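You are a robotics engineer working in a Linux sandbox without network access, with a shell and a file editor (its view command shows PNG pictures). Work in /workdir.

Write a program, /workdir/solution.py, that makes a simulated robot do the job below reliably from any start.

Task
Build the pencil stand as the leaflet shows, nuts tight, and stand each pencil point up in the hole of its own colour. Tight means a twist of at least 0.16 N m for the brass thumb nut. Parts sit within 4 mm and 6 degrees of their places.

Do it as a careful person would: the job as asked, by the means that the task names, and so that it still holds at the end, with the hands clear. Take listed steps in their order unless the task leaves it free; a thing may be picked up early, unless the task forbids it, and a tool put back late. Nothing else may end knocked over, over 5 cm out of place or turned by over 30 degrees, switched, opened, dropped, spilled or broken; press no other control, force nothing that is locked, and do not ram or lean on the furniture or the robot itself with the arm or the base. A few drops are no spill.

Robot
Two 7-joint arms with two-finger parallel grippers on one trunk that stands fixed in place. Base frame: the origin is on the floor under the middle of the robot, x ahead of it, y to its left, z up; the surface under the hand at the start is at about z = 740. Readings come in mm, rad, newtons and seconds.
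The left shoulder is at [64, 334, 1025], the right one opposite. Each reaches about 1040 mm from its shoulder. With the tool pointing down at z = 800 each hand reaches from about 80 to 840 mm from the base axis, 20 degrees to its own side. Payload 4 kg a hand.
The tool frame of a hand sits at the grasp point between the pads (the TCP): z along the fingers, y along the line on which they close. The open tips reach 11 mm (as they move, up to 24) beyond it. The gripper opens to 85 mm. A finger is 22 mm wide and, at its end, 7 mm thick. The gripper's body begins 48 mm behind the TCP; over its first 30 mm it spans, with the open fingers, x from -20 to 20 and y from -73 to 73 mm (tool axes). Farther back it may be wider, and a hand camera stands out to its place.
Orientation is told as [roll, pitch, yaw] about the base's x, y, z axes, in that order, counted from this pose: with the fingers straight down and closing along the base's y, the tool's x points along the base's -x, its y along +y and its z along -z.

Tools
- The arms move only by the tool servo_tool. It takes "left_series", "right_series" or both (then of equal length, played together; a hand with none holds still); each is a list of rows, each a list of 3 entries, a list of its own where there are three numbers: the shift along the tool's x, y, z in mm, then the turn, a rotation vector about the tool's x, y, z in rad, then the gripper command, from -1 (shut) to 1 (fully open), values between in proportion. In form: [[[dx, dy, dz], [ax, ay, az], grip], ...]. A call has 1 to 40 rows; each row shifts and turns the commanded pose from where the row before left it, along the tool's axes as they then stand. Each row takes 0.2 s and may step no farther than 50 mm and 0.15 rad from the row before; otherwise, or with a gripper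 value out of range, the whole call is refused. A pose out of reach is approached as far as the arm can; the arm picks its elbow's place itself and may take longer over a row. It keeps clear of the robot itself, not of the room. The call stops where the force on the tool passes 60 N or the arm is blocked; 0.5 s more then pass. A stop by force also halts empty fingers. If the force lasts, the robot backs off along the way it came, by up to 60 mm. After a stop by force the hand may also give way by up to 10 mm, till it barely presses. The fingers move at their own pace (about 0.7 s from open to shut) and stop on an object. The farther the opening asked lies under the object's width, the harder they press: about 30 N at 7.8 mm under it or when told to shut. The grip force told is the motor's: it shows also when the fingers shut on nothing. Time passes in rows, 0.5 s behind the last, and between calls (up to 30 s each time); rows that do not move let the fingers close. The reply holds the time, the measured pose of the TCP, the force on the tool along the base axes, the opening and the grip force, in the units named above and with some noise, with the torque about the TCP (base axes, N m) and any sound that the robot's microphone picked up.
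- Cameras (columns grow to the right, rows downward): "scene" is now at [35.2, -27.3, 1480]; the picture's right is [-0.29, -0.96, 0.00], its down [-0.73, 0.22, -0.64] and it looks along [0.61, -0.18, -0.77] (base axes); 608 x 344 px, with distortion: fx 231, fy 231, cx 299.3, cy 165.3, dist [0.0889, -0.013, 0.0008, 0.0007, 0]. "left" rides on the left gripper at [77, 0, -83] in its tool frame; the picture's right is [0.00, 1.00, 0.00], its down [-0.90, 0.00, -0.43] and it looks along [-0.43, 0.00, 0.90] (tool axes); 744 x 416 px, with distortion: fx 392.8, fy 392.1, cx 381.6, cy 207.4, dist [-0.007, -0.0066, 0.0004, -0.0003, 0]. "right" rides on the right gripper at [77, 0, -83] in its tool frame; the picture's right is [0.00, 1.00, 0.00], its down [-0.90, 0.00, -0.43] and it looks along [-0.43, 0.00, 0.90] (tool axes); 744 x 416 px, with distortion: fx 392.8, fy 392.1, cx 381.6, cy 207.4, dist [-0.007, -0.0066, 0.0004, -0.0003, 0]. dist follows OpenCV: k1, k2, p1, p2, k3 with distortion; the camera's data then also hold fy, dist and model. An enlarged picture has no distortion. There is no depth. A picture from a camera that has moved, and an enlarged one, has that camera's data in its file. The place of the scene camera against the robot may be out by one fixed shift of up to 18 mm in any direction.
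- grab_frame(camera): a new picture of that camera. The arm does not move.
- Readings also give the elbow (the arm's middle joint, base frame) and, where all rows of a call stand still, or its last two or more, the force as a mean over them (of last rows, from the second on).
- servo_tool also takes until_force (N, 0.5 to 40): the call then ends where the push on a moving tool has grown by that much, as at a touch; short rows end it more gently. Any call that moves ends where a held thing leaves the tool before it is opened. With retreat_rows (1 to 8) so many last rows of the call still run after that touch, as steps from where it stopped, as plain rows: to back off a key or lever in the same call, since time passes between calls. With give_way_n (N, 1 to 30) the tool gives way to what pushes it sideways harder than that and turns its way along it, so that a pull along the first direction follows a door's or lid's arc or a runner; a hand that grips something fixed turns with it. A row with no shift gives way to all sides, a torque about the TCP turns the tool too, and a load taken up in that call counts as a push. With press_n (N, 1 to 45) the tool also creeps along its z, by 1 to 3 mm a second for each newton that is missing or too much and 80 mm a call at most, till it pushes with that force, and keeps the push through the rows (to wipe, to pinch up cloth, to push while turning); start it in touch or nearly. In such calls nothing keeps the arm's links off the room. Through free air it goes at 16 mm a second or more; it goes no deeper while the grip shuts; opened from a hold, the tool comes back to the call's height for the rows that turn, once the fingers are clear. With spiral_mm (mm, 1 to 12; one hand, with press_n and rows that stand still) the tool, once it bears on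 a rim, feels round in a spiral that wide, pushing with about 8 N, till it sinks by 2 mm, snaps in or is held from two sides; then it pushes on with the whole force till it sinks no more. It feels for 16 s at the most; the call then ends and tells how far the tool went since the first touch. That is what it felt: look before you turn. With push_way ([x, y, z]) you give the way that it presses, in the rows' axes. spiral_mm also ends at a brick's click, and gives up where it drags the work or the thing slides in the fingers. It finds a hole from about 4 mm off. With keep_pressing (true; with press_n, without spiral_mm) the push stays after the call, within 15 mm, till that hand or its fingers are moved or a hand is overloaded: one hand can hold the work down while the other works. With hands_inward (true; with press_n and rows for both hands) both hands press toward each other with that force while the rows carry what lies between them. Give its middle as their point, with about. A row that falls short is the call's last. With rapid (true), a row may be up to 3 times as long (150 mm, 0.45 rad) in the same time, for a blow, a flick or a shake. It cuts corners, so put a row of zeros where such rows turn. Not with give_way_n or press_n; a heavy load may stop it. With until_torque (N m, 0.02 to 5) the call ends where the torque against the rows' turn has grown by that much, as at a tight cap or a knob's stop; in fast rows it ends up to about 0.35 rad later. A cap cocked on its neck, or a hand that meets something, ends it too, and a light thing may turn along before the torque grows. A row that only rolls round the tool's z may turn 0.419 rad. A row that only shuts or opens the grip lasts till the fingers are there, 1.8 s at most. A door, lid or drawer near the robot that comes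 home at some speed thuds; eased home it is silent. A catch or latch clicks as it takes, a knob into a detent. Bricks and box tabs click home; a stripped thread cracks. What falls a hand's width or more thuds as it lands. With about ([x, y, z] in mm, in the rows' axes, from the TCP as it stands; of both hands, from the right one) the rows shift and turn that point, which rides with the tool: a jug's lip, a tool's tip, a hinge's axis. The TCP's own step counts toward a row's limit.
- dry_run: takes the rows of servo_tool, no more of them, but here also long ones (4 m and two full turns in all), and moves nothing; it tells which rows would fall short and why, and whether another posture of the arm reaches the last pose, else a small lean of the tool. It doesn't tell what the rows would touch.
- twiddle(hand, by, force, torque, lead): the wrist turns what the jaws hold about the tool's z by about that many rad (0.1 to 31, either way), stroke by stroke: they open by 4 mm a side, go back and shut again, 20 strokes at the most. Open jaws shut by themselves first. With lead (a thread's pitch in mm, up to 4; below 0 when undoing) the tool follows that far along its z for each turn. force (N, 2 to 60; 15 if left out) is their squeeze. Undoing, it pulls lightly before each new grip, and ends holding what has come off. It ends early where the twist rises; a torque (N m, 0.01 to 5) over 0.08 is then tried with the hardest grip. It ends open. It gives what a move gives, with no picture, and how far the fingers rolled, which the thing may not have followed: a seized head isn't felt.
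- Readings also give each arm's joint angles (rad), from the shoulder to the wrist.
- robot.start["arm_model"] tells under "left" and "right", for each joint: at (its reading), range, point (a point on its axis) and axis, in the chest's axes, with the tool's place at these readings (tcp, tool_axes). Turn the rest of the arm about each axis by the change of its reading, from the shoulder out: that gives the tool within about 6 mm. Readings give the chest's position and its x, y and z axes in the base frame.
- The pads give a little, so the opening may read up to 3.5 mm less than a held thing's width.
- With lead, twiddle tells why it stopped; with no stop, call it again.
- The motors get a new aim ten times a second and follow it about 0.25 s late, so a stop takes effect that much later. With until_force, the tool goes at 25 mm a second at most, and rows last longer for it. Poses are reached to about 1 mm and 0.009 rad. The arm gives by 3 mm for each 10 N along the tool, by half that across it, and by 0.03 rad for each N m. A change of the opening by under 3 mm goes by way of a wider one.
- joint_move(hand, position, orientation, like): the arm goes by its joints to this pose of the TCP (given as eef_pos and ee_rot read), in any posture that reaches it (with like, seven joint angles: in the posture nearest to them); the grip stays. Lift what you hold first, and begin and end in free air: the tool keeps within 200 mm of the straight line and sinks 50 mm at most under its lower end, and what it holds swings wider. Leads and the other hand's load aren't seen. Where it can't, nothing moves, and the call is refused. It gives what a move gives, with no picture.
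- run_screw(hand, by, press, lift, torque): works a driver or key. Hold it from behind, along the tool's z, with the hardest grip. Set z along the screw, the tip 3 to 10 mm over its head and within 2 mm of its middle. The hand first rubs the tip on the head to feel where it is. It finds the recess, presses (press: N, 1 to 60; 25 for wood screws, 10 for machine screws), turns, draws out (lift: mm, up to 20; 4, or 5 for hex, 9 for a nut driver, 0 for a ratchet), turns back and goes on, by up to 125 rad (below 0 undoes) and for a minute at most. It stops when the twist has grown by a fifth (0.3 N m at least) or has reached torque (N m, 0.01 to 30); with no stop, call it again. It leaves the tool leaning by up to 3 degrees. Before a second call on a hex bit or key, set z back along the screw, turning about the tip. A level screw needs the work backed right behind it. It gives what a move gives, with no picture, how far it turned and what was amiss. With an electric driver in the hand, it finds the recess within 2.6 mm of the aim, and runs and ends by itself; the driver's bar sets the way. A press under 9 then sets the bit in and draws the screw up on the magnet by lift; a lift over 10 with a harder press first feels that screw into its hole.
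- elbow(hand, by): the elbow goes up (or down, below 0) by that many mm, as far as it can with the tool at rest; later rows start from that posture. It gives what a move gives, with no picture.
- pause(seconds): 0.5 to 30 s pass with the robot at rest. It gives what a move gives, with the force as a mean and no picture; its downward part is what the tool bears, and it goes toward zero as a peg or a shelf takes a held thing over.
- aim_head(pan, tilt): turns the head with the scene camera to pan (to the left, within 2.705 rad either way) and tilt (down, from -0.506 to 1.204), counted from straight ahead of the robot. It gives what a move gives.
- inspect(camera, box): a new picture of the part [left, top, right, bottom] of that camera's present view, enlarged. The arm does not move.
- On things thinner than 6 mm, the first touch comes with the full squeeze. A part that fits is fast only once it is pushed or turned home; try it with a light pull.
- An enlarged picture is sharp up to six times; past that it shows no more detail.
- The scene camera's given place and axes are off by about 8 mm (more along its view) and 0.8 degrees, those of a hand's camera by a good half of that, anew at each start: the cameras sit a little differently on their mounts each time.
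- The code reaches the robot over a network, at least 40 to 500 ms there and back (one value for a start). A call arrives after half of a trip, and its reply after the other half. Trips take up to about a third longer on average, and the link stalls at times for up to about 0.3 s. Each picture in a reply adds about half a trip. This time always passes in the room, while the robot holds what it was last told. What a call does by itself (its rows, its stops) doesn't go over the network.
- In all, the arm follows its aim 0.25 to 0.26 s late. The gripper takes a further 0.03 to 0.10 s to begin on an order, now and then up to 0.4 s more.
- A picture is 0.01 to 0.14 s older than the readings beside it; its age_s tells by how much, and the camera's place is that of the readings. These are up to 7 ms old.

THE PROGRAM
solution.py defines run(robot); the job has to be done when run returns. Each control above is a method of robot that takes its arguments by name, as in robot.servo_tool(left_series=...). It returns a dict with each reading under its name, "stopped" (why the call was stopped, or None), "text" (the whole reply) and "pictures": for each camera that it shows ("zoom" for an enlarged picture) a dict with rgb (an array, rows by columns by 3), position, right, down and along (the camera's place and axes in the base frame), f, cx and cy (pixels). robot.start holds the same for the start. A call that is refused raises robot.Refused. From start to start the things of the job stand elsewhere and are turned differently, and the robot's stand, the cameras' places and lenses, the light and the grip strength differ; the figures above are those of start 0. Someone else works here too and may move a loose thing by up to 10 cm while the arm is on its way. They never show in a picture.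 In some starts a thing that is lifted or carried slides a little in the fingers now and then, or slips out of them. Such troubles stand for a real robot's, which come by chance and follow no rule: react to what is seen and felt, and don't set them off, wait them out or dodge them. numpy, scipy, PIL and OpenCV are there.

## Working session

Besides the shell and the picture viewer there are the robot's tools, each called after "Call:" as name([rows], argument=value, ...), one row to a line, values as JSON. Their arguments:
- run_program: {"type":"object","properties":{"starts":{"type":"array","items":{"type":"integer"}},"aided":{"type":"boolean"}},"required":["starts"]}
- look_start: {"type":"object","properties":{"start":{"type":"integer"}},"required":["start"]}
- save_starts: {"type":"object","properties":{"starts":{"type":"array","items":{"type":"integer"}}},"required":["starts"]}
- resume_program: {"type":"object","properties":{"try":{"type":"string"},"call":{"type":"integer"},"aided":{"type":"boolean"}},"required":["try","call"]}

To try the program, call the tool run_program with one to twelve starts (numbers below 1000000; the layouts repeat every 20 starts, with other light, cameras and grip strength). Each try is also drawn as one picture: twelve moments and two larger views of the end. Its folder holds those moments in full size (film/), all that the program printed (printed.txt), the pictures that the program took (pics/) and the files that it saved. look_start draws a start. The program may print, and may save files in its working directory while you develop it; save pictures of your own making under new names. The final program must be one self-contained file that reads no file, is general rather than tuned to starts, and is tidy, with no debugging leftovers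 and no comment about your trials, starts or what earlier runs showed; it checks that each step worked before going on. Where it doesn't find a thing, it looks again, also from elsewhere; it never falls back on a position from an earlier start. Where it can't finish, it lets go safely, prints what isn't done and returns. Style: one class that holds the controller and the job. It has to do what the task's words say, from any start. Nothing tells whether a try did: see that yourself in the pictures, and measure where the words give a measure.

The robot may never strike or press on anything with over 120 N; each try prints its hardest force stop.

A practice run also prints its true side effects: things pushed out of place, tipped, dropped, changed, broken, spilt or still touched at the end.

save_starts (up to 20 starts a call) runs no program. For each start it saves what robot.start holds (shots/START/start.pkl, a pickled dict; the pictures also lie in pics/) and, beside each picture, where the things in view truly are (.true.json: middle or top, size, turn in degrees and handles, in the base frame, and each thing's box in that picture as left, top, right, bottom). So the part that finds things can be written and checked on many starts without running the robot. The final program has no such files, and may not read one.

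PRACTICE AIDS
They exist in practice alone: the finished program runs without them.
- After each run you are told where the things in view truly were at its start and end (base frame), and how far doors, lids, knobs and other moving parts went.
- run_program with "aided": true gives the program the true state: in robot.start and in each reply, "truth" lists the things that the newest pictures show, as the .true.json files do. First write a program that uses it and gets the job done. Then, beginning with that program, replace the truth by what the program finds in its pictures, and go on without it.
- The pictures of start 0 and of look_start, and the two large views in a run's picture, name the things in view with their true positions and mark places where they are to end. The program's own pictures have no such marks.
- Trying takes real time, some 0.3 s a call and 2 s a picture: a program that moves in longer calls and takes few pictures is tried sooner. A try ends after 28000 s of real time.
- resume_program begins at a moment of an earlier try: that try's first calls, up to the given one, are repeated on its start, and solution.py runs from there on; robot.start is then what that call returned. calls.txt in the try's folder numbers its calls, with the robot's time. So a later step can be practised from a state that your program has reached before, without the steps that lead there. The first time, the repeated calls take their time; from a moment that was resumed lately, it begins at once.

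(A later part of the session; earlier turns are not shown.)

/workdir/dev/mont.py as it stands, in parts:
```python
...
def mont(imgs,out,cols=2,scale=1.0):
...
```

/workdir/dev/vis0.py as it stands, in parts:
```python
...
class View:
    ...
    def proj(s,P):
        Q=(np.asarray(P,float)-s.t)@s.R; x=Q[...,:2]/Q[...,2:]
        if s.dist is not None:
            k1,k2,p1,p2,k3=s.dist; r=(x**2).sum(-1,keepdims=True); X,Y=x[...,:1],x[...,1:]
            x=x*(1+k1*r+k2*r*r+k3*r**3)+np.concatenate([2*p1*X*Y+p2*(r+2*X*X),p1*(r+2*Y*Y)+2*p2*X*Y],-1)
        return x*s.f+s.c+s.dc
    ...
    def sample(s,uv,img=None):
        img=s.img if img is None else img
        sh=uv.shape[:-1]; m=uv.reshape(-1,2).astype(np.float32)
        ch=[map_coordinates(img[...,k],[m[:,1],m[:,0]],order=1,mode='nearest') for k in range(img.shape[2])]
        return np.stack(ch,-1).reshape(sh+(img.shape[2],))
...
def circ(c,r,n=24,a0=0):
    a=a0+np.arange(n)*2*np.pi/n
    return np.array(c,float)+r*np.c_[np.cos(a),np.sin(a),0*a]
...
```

```bash
cd /workdir; ls; cat dev/p1_geom.py; cat dev/ctl0.py; cat dev/survey_run.py
```

```text
dev
pics
runs
shots
solution.py
start0
tmp
import math
from types import SimpleNamespace as Item

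import cv2
import numpy as np
from scipy.optimize import least_squares, minimize
from scipy.spatial.transform import Rotation

rad = math.radians
UP = np.array([0.0, 0.0, 1.0])
HANDS = ("left", "right")
TABLE = 740.0
UPPER_ARM, FOREARM, WRIST = 420.8, 314.5, 309.5
CAMERA_AT = np.array([77.0, 0.0, -83.0])


def unit(v):
    v = np.asarray(v, float)
    return v / np.maximum(np.linalg.norm(v, axis=-1, keepdims=True), 1e-9)


def norm(v):
    return float(np.linalg.norm(v))


def wrap(angle, period=2 * math.pi):
    return (angle + period / 2) % period - period / 2


def level(angle):
    return np.array([math.cos(angle), math.sin(angle), 0.0])


def bearing(v):
    return math.atan2(v[1], v[0])


def turn(rotvec):
    return cv2.Rodrigues(np.array(rotvec, float))[0]


def turn_of(R):
    return Rotation.from_matrix(R).as_rotvec()


def swing(a, b):
    """The rotation vector of the shortest turn that takes direction a to b."""
    axis = np.cross(a, b)
    return unit(axis) * math.atan2(norm(axis), np.dot(a, b))


def tool_axes(heading, lean=0.0):
    """Fingers down with the camera toward heading, then the tips swung that way by lean."""
    x = level(heading) * math.cos(lean) + UP * math.sin(lean)
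    z = level(heading) * math.sin(lean) - UP * math.cos(lean)
    return np.c_[x, np.cross(z, x), z]


def posture(shoulder, p, R):
    """With the elbow up: the wrist's distance, its bend, and the roll of the last joint."""
    span = p - WRIST * R[:, 2] - shoulder
    d = norm(span)
    side = unit(np.cross(UP, span))
    drop = math.acos(np.clip((FOREARM ** 2 + d * d - UPPER_ARM ** 2) / (2 * FOREARM * d), -1, 1))
    bend = swing(turn(side * drop) @ span / d, R[:, 2])
    return d, norm(bend), math.atan2(bend @ R[:, 0], -bend @ R[:, 1])

import pickle
class Ctl:
    def __init__(self, robot):
        self.robot = robot
        self.now = robot.start
        self.aim = {h: self.pose(h) for h in HANDS}
        self.gap = {h: 85.0 for h in HANDS}
        chest = np.array(robot.start["chest position"])
        self.shoulder = {h: chest + np.r_[robot.start["arm_model"][h]["point"][0][:2], robot.start["arm_model"][h]["point"][1][2]] for h in HANDS}
        self.shots = []

    def pose(self, hand):
        R = Rotation.from_euler("xyz", self.now[hand + "_ee_rot"]).as_matrix() @ np.diag([-1.0, 1.0, -1.0])
        return np.array(self.now[hand + "_eef_pos"], float), R

    def rows(self, hand, waypoints, step=48.0):
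        p0, R0 = self.aim[hand]
        roll = self.now[hand + "_joint angles"][6] * (1 if hand == "right" else -1)
        grip = self.gap[hand] / 42.5 - 1
        rows = []
        for p1, R1 in waypoints:
            p1 = np.array(p1, float)
            tilt = swing(R0[:, 2], R1[:, 2])
            twist = turn_of((turn(tilt) @ R0).T @ R1)[2]
            track = [posture(self.shoulder[hand], p0 + s * (p1 - p0), turn(s * tilt) @ R0) for s in np.linspace(0, 1, 12)]
            rolls = np.unwrap([t[2] for t in track])
            roll += rolls[-1] - rolls[0] - twist
            if abs(roll) > math.pi and min(t[1] for t in track) > 0.15:
                twist += math.copysign(2 * math.pi, roll)
                roll = wrap(roll)
            n = math.ceil(max(norm(tilt) / 0.14, norm(p1 - p0) / step, 1))
            spare = abs(twist) - math.sqrt((0.145 * n) ** 2 - norm(tilt) ** 2)
            if spare > 0:
                count = math.ceil(spare / 0.41)
                spare = math.copysign(spare, twist)
                rows += [[[0, 0, 0], [0, 0, spare / count], grip]] * count
                R0, twist = R0 @ turn([0, 0, spare]), twist - spare
            A = R0
            for k in range(1, n + 1):
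                B = turn(tilt * k / n) @ R0 @ turn([0, 0, twist * k / n])
                rows.append([(A.T @ (p1 - p0) / n).tolist(), np.round(turn_of(A.T @ B), 7).tolist(), grip])
                A = B
            p0, R0 = p1, R1
        self.aim[hand] = (p0, R0)
        return rows

    def go(self, step=48.0, **ways):
        series = {h: self.rows(h, w, step) for h, w in ways.items()}
        n = max(len(s) for s in series.values())
        for s in series.values():
            s += [[[0, 0, 0], [0, 0, 0], s[-1][2]]] * (n - len(s))
        for i in range(0, n, 40):
            self.now = self.robot.servo_tool(**{h + "_series": s[i:i + 40] for h, s in series.items()})
        for h in ways:
            (p, R), (q, Q) = self.aim[h], self.pose(h)
            e = turn_of(Q @ R.T)
            short = [v for k, v in self.now.items() if "out of reach" in k]
            if norm(q - p) > 4 or norm(e) > 0.02 or self.now["stopped"] or short:
                print(h, p.round(), q, e.round(3), self.now["stopped"], short, self.now["time"])
            if norm(q - p) > 6 or norm(e) > 0.03 or self.now["stopped"] or short:
                self.aim[h] = (q, Q)
            else:
                self.aim[h] = (p + 0.5 * (q - p), turn(0.3 * e) @ R)

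    def viewpoint(self, target, R, dist, off=rad(6)):
        return np.array(target) - R @ (CAMERA_AT + dist * np.array([-math.sin(rad(25.5) - off), 0, math.cos(rad(25.5) - off)])), R

    def shot(self, cam, tag, box=None):
        w, h = (608, 344) if cam == 'scene' else (744, 416)
        r = self.robot.inspect(camera=cam, box=box or [0, 0, w, h])
        p = dict(r['pictures']['zoom']); p['tag'] = tag; p['cam'] = cam
        p['read'] = {k: v for k, v in self.now.items() if k not in ('pictures', 'text', 'truth')}
        self.shots.append(p)
        return p

    def zoom(self, cam, target, radius):
        s = self.robot.start['pictures'][cam]
        p, R = self.pose(cam)
        q = R.T @ (np.array(target) - p) - CAMERA_AT
        q = np.array([q[1], -0.903 * q[0] - 0.43 * q[2], -0.43 * q[0] + 0.903 * q[2]])
        u, v, r = s['cx'] + s['f'] * q[0] / q[2], s['cy'] + s['f'] * q[1] / q[2], s['f'] * radius / q[2]
        r = min(r, 207); ru = r * 744 / 416
        u, v = np.clip(u, ru, 744 - ru), np.clip(v, r, 416 - r)
        return [int(u - ru), int(v - r), int(u + ru), int(v + r)]

def run(robot):
    c = Ctl(robot)
    T = {t['name']: np.array(t['centre']) for t in robot.start['truth']}
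    c.go(left=[([450, 150, 1060], tool_axes(rad(-20)))], right=[([480, -330, 1060], tool_axes(0))])
    c.go(left=[([500, 120, 1070], tool_axes(rad(-20), rad(25)))], right=[([500, -260, 1070], tool_axes(0, rad(25)))])
    c.shot('left', 'wide'); c.shot('right', 'wide')
    c.go(left=[([650, 80, 1010], tool_axes(rad(-10), rad(15)))], right=[([680, -240, 1010], tool_axes(0, rad(15)))])
    c.shot('left', 'wide'); c.shot('right', 'wide')
    r = robot.grab_frame(camera='scene'); T.update({t['name']: np.array(t['centre']) for t in r['truth']})
    B = np.r_[T['stone stand base'][:2], 765]; G = np.r_[T['colour wheel ring'][:2], 768]
    def views(h, P, tag):
        a = bearing(P - c.shoulder[h])
        for head, lean, d in ((-90, 40, 240), (0, 0, 300), (90, 40, 240)):
            c.go(**{h: [c.viewpoint(P, tool_axes(a + rad(head), rad(lean)), d)]})
            c.shot(h, tag, c.zoom(h, P, 80))
    c.go(left=[([480, 350, 1000], tool_axes(rad(-20), rad(15)))])
    views('right', B, 'base')
    P = (T['lake teal pencil'] + T['lotus pink pencil']) / 2
    c.go(right=[c.viewpoint(P, tool_axes(0, 0), 300)]); c.shot('right', 'tray')
    c.go(right=[c.viewpoint(P, tool_axes(0, rad(45)), 300)]); c.shot('right', 'tray')
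    c.go(right=[([500, -560, 1000], tool_axes(0))])
    views('left', G, 'ring')
    c.go(left=[c.viewpoint(B, tool_axes(bearing(B - c.shoulder['left']), rad(50)), 300)])
    c.shot('left', 'basel', c.zoom('left', B, 80))
    pickle.dump(c.shots, open('shots.pkl', 'wb'))
    print(c.now['time'])
```

```bash
cd /workdir; cat dev/vis0.py; cat dev/mont.py; cat tmp/fit_base.py; head -c 2500 tmp/truths.txt
```

```text
import numpy as np, cv2, math, pickle
from scipy.spatial.transform import Rotation as Rot
from scipy.optimize import least_squares
from scipy.ndimage import map_coordinates
class View:
    def __init__(s,p,err=None):
        s.p=p; s.rgb=p['rgb']; s.img=cv2.GaussianBlur(p['rgb'].astype(np.float32),(0,0),0.8)
        A=np.c_[p['right'],p['down'],p['along']]; u,_,vt=np.linalg.svd(A); s.R0=u@vt; s.t0=np.array(p['position'],float)
        s.f=np.array([p['f'],p.get('fy',p['f'])]); s.c=np.array([p['cx'],p['cy']]); s.dist=p.get('dist')
        s.set(np.zeros(6) if err is None else err)
    def set(s,e):
        s.R=s.R0@Rot.from_rotvec(e[3:6]/1000).as_matrix(); s.t=s.t0+s.R0@e[:3]
        s.dc=e[6:8] if len(e)>6 else 0
    def proj(s,P):
        Q=(np.asarray(P,float)-s.t)@s.R; x=Q[...,:2]/Q[...,2:]
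        if s.dist is not None:
            k1,k2,p1,p2,k3=s.dist; r=(x**2).sum(-1,keepdims=True); X,Y=x[...,:1],x[...,1:]
            x=x*(1+k1*r+k2*r*r+k3*r**3)+np.concatenate([2*p1*X*Y+p2*(r+2*X*X),p1*(r+2*Y*Y)+2*p2*X*Y],-1)
        return x*s.f+s.c+s.dc
    def ray(s,uv):
        x=(np.asarray(uv,float)-s.c-s.dc)/s.f
        return np.concatenate([x,np.ones(x.shape[:-1]+(1,))],-1)@s.R.T
    def onz(s,uv,z):
        d=s.ray(uv); return s.t+d*((z-s.t[2])/d[...,2:])
    def sample(s,uv,img=None):
        img=s.img if img is None else img
        sh=uv.shape[:-1]; m=uv.reshape(-1,2).astype(np.float32)
        ch=[map_coordinates(img[...,k],[m[:,1],m[:,0]],order=1,mode='nearest') for k in range(img.shape[2])]
        return np.stack(ch,-1).reshape(sh+(img.shape[2],))
    def ortho(s,c,z,half,res):
        g=np.arange(-half,half+res/2,res); X,Y=np.meshgrid(g,g)
        P=np.stack([c[0]-Y,c[1]-X,np.full_like(X,z)],-1)
        uv=s.proj(P).astype(np.float32)
        return cv2.remap(s.rgb,uv[...,0],uv[...,1],cv2.INTER_LINEAR)
def circ(c,r,n=24,a0=0):
    a=a0+np.arange(n)*2*np.pi/n
    return np.array(c,float)+r*np.c_[np.cos(a),np.sin(a),0*a]
def edges(v,P,Pout,rng,sign=0,img=None):
    u=v.proj(P); n=v.proj(Pout)-u
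    return u,n
def search(v,u,n,rng,sign=0):
    s=np.arange(-rng,rng+.01,.5)
    pr=v.sample(u[:,None]+n[:,None]*s[None,:,None])
    g=pr[:,2:]-pr[:,:-2]
    g=np.linalg.norm(g,axis=-1) if sign==0 else sign*g.sum(-1)/1.73
    k=np.clip(g.argmax(1),1,g.shape[1]-2); i=np.arange(len(u))
    a,b,c=g[i,k-1],g[i,k],g[i,k+1]
    d=np.clip((a-c)/(2*np.minimum(a-2*b+c,-1e-6)),-1,1)
    h,w=v.rgb.shape[:2]
    ok=(u[:,0]>rng)&(u[:,0]<w-rng)&(u[:,1]>rng)&(u[:,1]<h-rng)
    return u+n*(s[k+1]+d*.5)[:,None],b*ok
def normals(v,P):
    u=v.proj(P); t=np.roll(u,-1,0)-np.roll(u,1,0); n=np.c_[t[:,1],-t[:,0]]; n/=np.linalg.norm(n,axis=1)[:,None]
    if ((u-u.mean(0))*n).sum()<0: n=-n
    return u,n
import sys,pickle,numpy as np,cv2
def mont(imgs,out,cols=2,scale=1.0):
    h=max(i.shape[0] for i in imgs); w=max(i.shape[1] for i in imgs)
    rows=(len(imgs)+cols-1)//cols
    W=np.zeros((rows*h,cols*w,3),np.uint8)
    for k,i in enumerate(imgs):
        if i.ndim==2: i=np.dstack([i]*3)
        W[(k//cols)*h:(k//cols)*h+i.shape[0],(k%cols)*w:(k%cols)*w+i.shape[1]]=i
    if scale!=1: W=cv2.resize(W,None,fx=scale,fy=scale,interpolation=cv2.INTER_AREA if scale<1 else cv2.INTER_CUBIC)
    cv2.imwrite(out,W[...,::-1])
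if __name__=='__main__':
    S=pickle.load(open(sys.argv[1],'rb'))
    tags=sys.argv[2].split(',')
    mont([s['rgb'] for s in S if s['tag'] in tags],'tmp/m.png',int(sys.argv[3]) if len(sys.argv)>3 else 2,float(sys.argv[4]) if len(sys.argv)>4 else 1)
import sys; sys.path.insert(0,'dev')
from vis0 import *; from mont import mont
S=pickle.load(open('runs/006_start0/shots.pkl','rb'))
V=[View(s) for s in S if s['tag']=='basez']
VR=[View(s) for s in S if s['tag']=='base']
# initial: pocket blobs
def pockets(x): 
    a=x[3]+np.arange(12)*np.pi/6
    return np.c_[x[0]+x[4]*np.cos(a),x[1]+x[4]*np.sin(a),np.full(12,x[2])]
x=np.r_[612,-211,765,0,56,6,np.zeros(6)]
obs=[]
for v in V:
    g=v.img.mean(2); sc=v.f[0]/230
    d=cv2.GaussianBlur(g,(0,0),7*sc)-cv2.GaussianBlur(g,(0,0),2.5*sc)
    u=v.proj(pockets(x)); o=[]
    for p in u:
        x0,y0=int(max(0,p[0]-30)),int(max(0,p[1]-30)); w=d[y0:y0+60,x0:x0+60]; k=np.unravel_index(w.argmax(),w.shape); o.append([x0+k[1],y0+k[0]])
    obs.append(np.array(o,float))
def res(x):
    r=[]
    for v,o in zip(V,obs): v.set(x[6:]); r.append((v.proj(pockets(x))-o).ravel())
    return np.concatenate(r+[x[6:]*.01])
x=least_squares(res,x,loss='soft_l1').x; x[5]=4.6; np.set_printoptions(suppress=True,linewidth=200); print(x.round(2))
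for allv,extra in ((V,0),(VR,0),(V+VR,2)):
  x=np.r_[x[:12],np.zeros(extra)]
  for rng in (4,3,2,2):
    M=[]
    for v in allv:
        v.set(x[6:])
        for k,c in enumerate(pockets(x)):
            u,n=normals(v,circ(c,x[5])); e,w=search(v,u,n,rng,1); M.append((v,k,e,n,w))
    def res(x):
        for v in allv: v.set(x[6:])
        C=pockets(x)
        return np.concatenate([((v.proj(circ(C[k],x[5]))-e)*n).sum(1)*np.minimum(w/4,1) for v,k,e,n,w in M])
    r=least_squares(res,x,loss='cauchy',f_scale=.4); x=r.x
    print(x.round(3),np.median(np.abs(r.fun)))
  if allv is V: np.save('tmp/err0r.npy',x[6:12])
out=[]
for v in V:
    v.set(np.load('tmp/err0r.npy')); im=cv2.resize(v.rgb,None,fx=1,fy=1).copy()
    for c in pockets(x):
        for p in v.proj(circ(c,x[5])): im[int(np.clip(round(p[1]),0,415)),int(np.clip(round(p[0]),0,743))]=(255,0,0)
    out.append(im)
mont([V[0].ortho([612,-211],x[2],80,.2),V[2].ortho([612,-211],x[2],80,.2)],'tmp/m.png')
print('per view')
for v in V+VR:
    v.set(x[6:]); C=pockets(x); rows=[]
    for k,c in enumerate(C):
        u,n=normals(v,circ(c,x[5])); e,w=search(v,u,n,2,1)
        d=((e-u)*n).sum(1); ok=w>3
        if ok.sum()>18:
            A=np.c_[n,np.ones(len(n))][ok]; sol=np.linalg.lstsq(A,d[ok],rcond=None)[0]; rows.append(np.r_[u.mean(0),sol,np.std(d[ok]-A@sol)])
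    rows=np.array(rows); A=np.c_[np.ones(len(rows)),(rows[:,:2]-rows[:,:2].mean(0))/1000]
    print(v.p['tag'],v.f,v.c,len(rows),np.median(rows[:,2:],0).round(2),np.linalg.lstsq(A,rows[:,2:4],rcond=None)[0][1:].ravel().round(1))
== start 0 [376.2, 10.2, 1034.6] [477.3, -496.6, 1083.0] [-0.29, 0.874] [-0.0, -0.0, 1024.9]
    stone stand base [612.0, -211.0, 786.0] [143.0, 143.0, 92.0] -90.0 0
    walnut spacer [656.0, 45.0, 773.0] [18.0, 18.0, 50.0] 45.0 0
    walnut spacer [766.0, -34.0, 765.0] [18.0, 18.0, 50.0] -28.0 0
    walnut spacer [650.0, -94.0, 765.0] [18.0, 18.0, 50.0] -180.0 0
    colour wheel ring [630.0, 168.0, 764.0] [139.0, 139.0, 8.0] -15.0 0
    teal brush cup [796.0, 99.0, 782.0] [40.0, 40.0, 85.0] 91.0 0
    signal red pencil [681.0, -507.0, 760.0] [175.0, 8.0, 8.0] 175.0 0
    bright orange pencil [694.0, -383.0, 760.0] [175.0, 8.0, 8.0] 175.0 0
    canary yellow pencil [679.0, -582.0, 760.0] [175.0, 8.0, 8.0] -5.0 0
    meadow green pencil [688.0, -433.0, 760.0] [175.0, 8.0, 8.0] 175.0 0
    lake teal pencil [699.0, -333.0, 760.0] [175.0, 8.0, 8.0] 175.0 0
    true blue pencil [683.0, -533.0, 760.0] [175.0, 8.0, 8.0] -5.0 0
    royal purple pencil [686.0, -458.0, 760.0] [175.0, 8.0, 8.0] 175.0 0
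    lotus pink pencil [675.0, -607.0, 760.0] [175.0, 8.0, 8.0] 175.0 0
    chalk white pencil [694.0, -408.0, 760.0] [175.0, 8.0, 8.0] 175.0 0
    mist grey pencil [677.0, -557.0, 760.0] [175.0, 8.0, 8.0] 175.0 0
== start 1 [373.3, -45.1, 1046.6] [477.3, -581.4, 1027.6] [-0.278, 0.932] [0.0, 0.1, 1024.7]
    stone stand base [649.0, -204.0, 786.0] [143.0, 143.0, 92.0] 175.0 0
    walnut spacer [471.0, -41.0, 748.0] [18.0, 18.0, 50.0] -80.0 90
    walnut spacer [549.0, 1.0, 773.0] [18.0, 18.0, 50.0] -136.0 0
    walnut spacer [579.0, -69.0, 773.0] [18.0, 18.0, 50.0] -17.0 0
    colour wheel ring [589.0, 161.0, 764.0] [139.0, 139.0, 8.0] -15.0 0
    teal brush cup [433.0, 80.0, 782.0] [40.0, 40.0, 85.0] -147.0 0
    signal red pencil [599.0, -525.0, 760.0] [175.0, 8.0, 8.0] 178.0 0
    bright orange pencil [606.0, -400.0, 760.0] [175.0, 8.0, 8.0] 178.0 0
    canary yellow pencil [601.0, -600.0, 760.0] [175.0, 8.0, 8.0] -2.0 0
    meadow green pencil [602.0, -450.0, 760.0] [175.0, 8.0, 8.0] 178.0 0
    lake teal pencil [607.0, -350.0, 760.0] [175.0, 8.0, 8.0] 178.0 0
    true blue pencil [603.0, -550.0, 760.0] [175.0, 8.0, 8.0] -2.0 0
    royal purple pencil [601.0, -475.0, 760.0] [175.0, 8.0, 8.0] 178.0 0
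    lotus pink pencil [598.0, -625.0, 760.0] [175.0, 8.0, 8.0] 178.0 0
    chalk white pencil [607.0, -425.0, 760.0] [175.0, 8.0, 8.0] 178.0 0
    mist grey pencil [598.0, -575.0, 760.0] [175.0, 8.0, 8.0] 178.0 0
== start 2 [375.4, 24.0, 1006.6] [458.3, -547.0, 1039.4] 
```

View /workdir/start0/pics/000_scene.png

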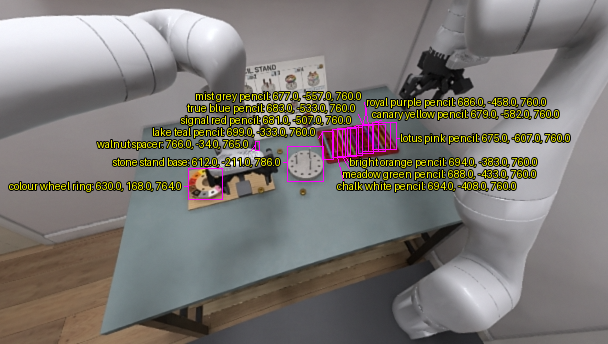

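```bash
cd /workdir; cat > dev/data.py <<'E'
import pickle,glob,json,re,numpy as np
def survey(n):
    d=[g for g in glob.glob('/workdir/runs/0*_start%d/shots.pkl'%n) if g.split('/')[-2][:3] in('009','010','011')][0]
    return pickle.load(open(d,'rb'))
def truths():
    T={}
    for l in open('/workdir/tmp/truths.txt'):
        if l.startswith('=='): n=int(l.split()[2]); T[n]=[]
        else:
            m=re.match(r'\s+([a-z ]+) (\[.*?\]) (\[.*?\]) (\S+) (\S+)',l)
            if m: T[n].append((m[1],np.array(eval(m[2])),float(m[4]),m[5]))
    return T
def start(n): return pickle.load(open('/workdir/shots/%d/start.pkl'%n,'rb'))
E
python3 - <<'E'
import sys; sys.path.insert(0,'dev')
from data import *; from mont import mont
S=survey(4)
mont([s['rgb'] for s in S],'tmp/m.png',3,0.85)
print([(s['tag'],s['cam'],round(s['f'])) for s in S])
E
```

```text
[('wide', 'left', 385), ('wide', 'right', 385), ('wide', 'left', 385), ('wide', 'right', 385), ('base', 'right', 611), ('base', 'right', 776), ('base', 'right', 617), ('tray', 'right', 385), ('tray', 'right', 385), ('ring', 'left', 618), ('ring', 'left', 768), ('ring', 'left', 613), ('basel', 'left', 776)]
```

View /workdir/tmp/m.png

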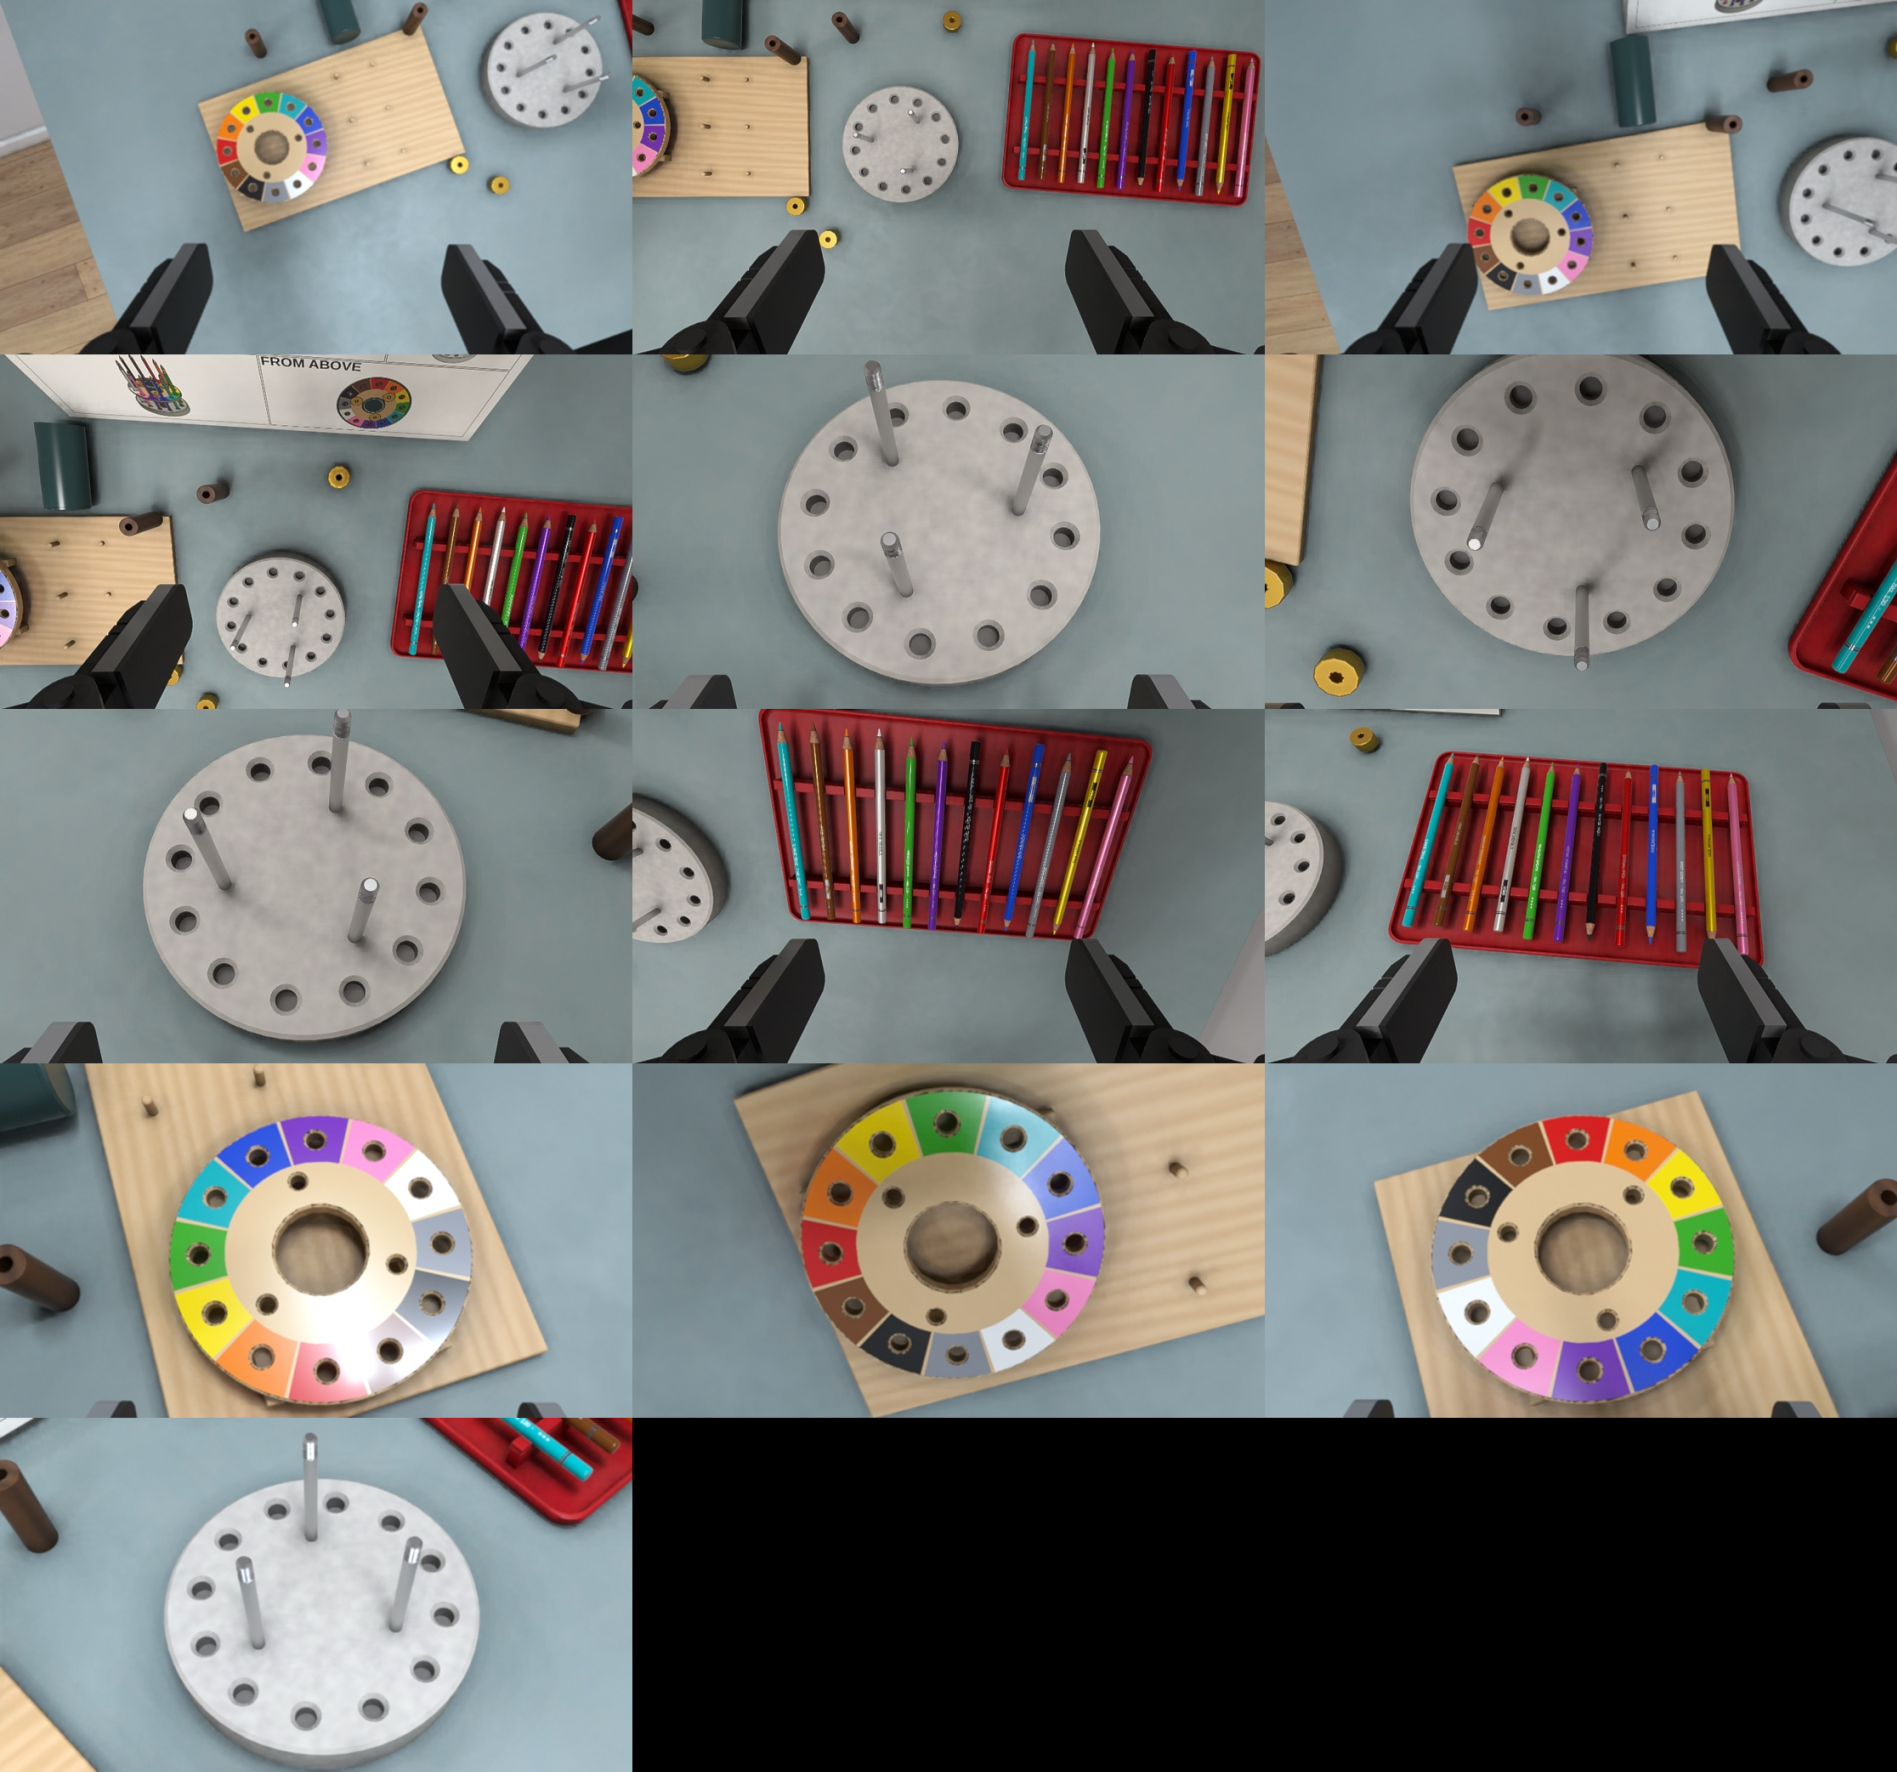

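```bash
cd /workdir; cat tmp/fit_ring.py | head -60; python3 - <<'E'
import sys; sys.path.insert(0,'dev')
from data import *; from mont import mont; from vis0 import *
np.set_printoptions(suppress=True,linewidth=200)
T=truths()
for n in range(20):
    S=survey(n); out=[]
    B=[t for t in T[n] if 'base' in t[0]][0][1]
    for i in (0,2,1,3):
        s=S[i]; im=s['rgb'].reshape(-1,3).astype(float)[::7]
        ok=(im[:,1]>im[:,0]*1.02)&(im.sum(1)>180)
        out.append(np.median(im[ok],0).astype(int) if ok.sum() else 0)
    for i in (4,5,6,12):
        v=View(S[i]); out.append(np.median(v.sample(v.proj(circ([B[0],B[1],767],15))),0).astype(int))
    print(n,*out)
E
```

```text
import sys; sys.path.insert(0,'dev')
from vis0 import *; from mont import mont
np.set_printoptions(suppress=True,linewidth=200)
S=pickle.load(open('runs/007_start0/shots.pkl','rb'))
V=[View(s) for s in S if s['tag']=='ringz']
# x,y,z,yaw,Rhole,rhole,Rinner(paint), err6
def circles(x):
    a=x[3]+np.arange(12)*np.pi/6
    C=[(np.r_[x[0]+x[4]*np.cos(t),x[1]+x[4]*np.sin(t),x[2]],x[5],24) for t in a]
    return C+[(x[:3],x[6],96)]
x=np.r_[630,168,768,np.radians(15),56.5,5.6,45,np.zeros(6)]
for rng in (16,12,8,5,3,2,2):
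    M=[]
    for v in V:
        v.set(x[7:])
        for k,(c,r,m) in enumerate(circles(x)):
            if rng>7 and k<12: continue
            u,n=normals(v,circ(c,r,m)); e,w=search(v,u,n,rng,0); M.append((v,k,e,n,w))
    def res(y):
        for v in V: v.set(y[7:])
        C=circles(y)
        return np.concatenate([((v.proj(circ(*C[k]))-e)*n).sum(1)*np.minimum(w/8,1) for v,k,e,n,w in M]+[(y-x)*.05])
    r=least_squares(res,x,loss='cauchy',f_scale=rng/5); x=r.x
    print(x.round(3),np.median(np.abs(r.fun)))
np.save('tmp/err0l.npy',x[7:])
for v in V: v.set(x[7:])
mont([V[1].ortho(x[:2],x[2],75,.18),V[2].ortho(x[:2],x[2],75,.18)],'tmp/m.png')
0 [123 136 137] [119 131 132] [103 116 119] [ 93 104 107] [161 159 158] [150 148 147] [154 152 151] [161 156 153]
1 [135 140 137] [137 142 138] [135 143 141] [118 125 124] [184 171 163] [173 161 153] [191 178 169] [199 184 173]
2 [110 118 115] [118 128 124] [131 144 143] [116 128 128] [167 162 156] [165 160 154] [175 170 163] [160 153 144]
3 [129 150 159] [133 154 164] [120 144 153] [110 132 140] [173 183 188] [176 186 191] [178 188 193] [190 195 201]
4 [139 159 165] [123 141 147] [125 137 137] [118 131 131] [187 182 175] [152 147 141] [176 171 165] [217 219 222]
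5 [143 159 172] [137 151 164] [137 148 157] [122 135 143] [176 170 173] [169 163 166] [206 198 202] [189 186 194]
6 [147 151 145] [141 145 139] [135 143 139] [115 123 118] [190 179 167] [197 185 174] [192 180 169] [217 197 183]
7 [123 135 138] [120 133 135] [119 134 138] [101 114 117] [176 175 174] [186 185 183] [176 175 173] [165 161 158]
8 [143 154 157] [127 137 140] [114 119 120] [111 117 117] [160 148 142] [154 141 136] [163 150 145] [191 181 179]
9 [149 157 146] [127 134 124] [154 170 165] [117 131 126] [216 213 199] [201 198 185] [206 203 189] [224 211 190]
10 [124 134 131] [121 130 128] [123 132 136] [ 95 103 105] [159 150 148] [155 147 146] [174 165 163] [183 174 166]
11 [135 148 148] [119 130 130] [125 137 139] [116 127 128] [190 182 179] [160 154 151] [177 170 167] [211 204 198]
12 [134 146 147] [140 152 153] [135 150 150] [111 124 124] [199 195 188] [169 166 161] [191 187 181] [192 185 180]
13 [116 130 140] [106 118 127] [125 136 145] [114 125 133] [179 171 175] [159 152 156] [183 175 179] [175 172 177]
14 [143 148 142] [142 148 141] [135 151 150] [125 140 139] [201 199 191] [179 176 169] [202 199 192] [208 191 178]
15 [120 130 130] [125 136 135] [132 136 131] [119 130 126] [176 157 146] [177 158 147] [179 161 149] [179 172 165]
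16 [128 141 140] [113 125 123] [112 119 115] [118 126 121] [188 176 164] [164 155 144] [187 177 164] [172 167 161]
17 [128 144 144] [114 128 128] [123 131 128] [115 123 120] [186 176 166] [176 165 156] [171 161 152] [162 161 156]
18 [128 144 148] [120 134 138] [128 139 139] [104 114 114] [196 188 182] [185 177 172] [188 180 174] [183 182 181]
19 [120 135 142] [100 113 118] [118 132 138] [111 125 130] [167 165 165] [170 167 169] [177 174 175] [178 175 177]
```

```bash
cd /workdir; python3 - <<'E'
import sys; sys.path.insert(0,'dev')
from data import *; from mont import mont; from vis0 import *
out=[]
for n in range(20):
    S=survey(n)
    xs=np.arange(950,330,-2.); ys=np.arange(300,-700,-2.)
    X,Y=np.meshgrid(xs,ys,indexing='ij'); P=np.stack([X,Y,np.full_like(X,748)],-1)
    best=np.zeros(X.shape); im=np.zeros(X.shape+(3,),np.uint8)
    for s in S[:4]:
        v=View(s); u=v.proj(P).astype(np.float32)
        w=np.minimum(np.minimum(u[...,0],743-u[...,0]),np.minimum(u[...,1],np.where(abs(u[...,0]-381)<140,400,262)-u[...,1]))
        c=cv2.remap(v.rgb,u[...,0],u[...,1],cv2.INTER_LINEAR)
        m=w>best; im[m]=c[m]; best[m]=w[m]
    cv2.putText(im,str(n),(5,20),0,.7,(255,255,0),2)
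    out.append(im)
mont(out,'tmp/m.png',4,1)
E
```

```text
(no output)
```

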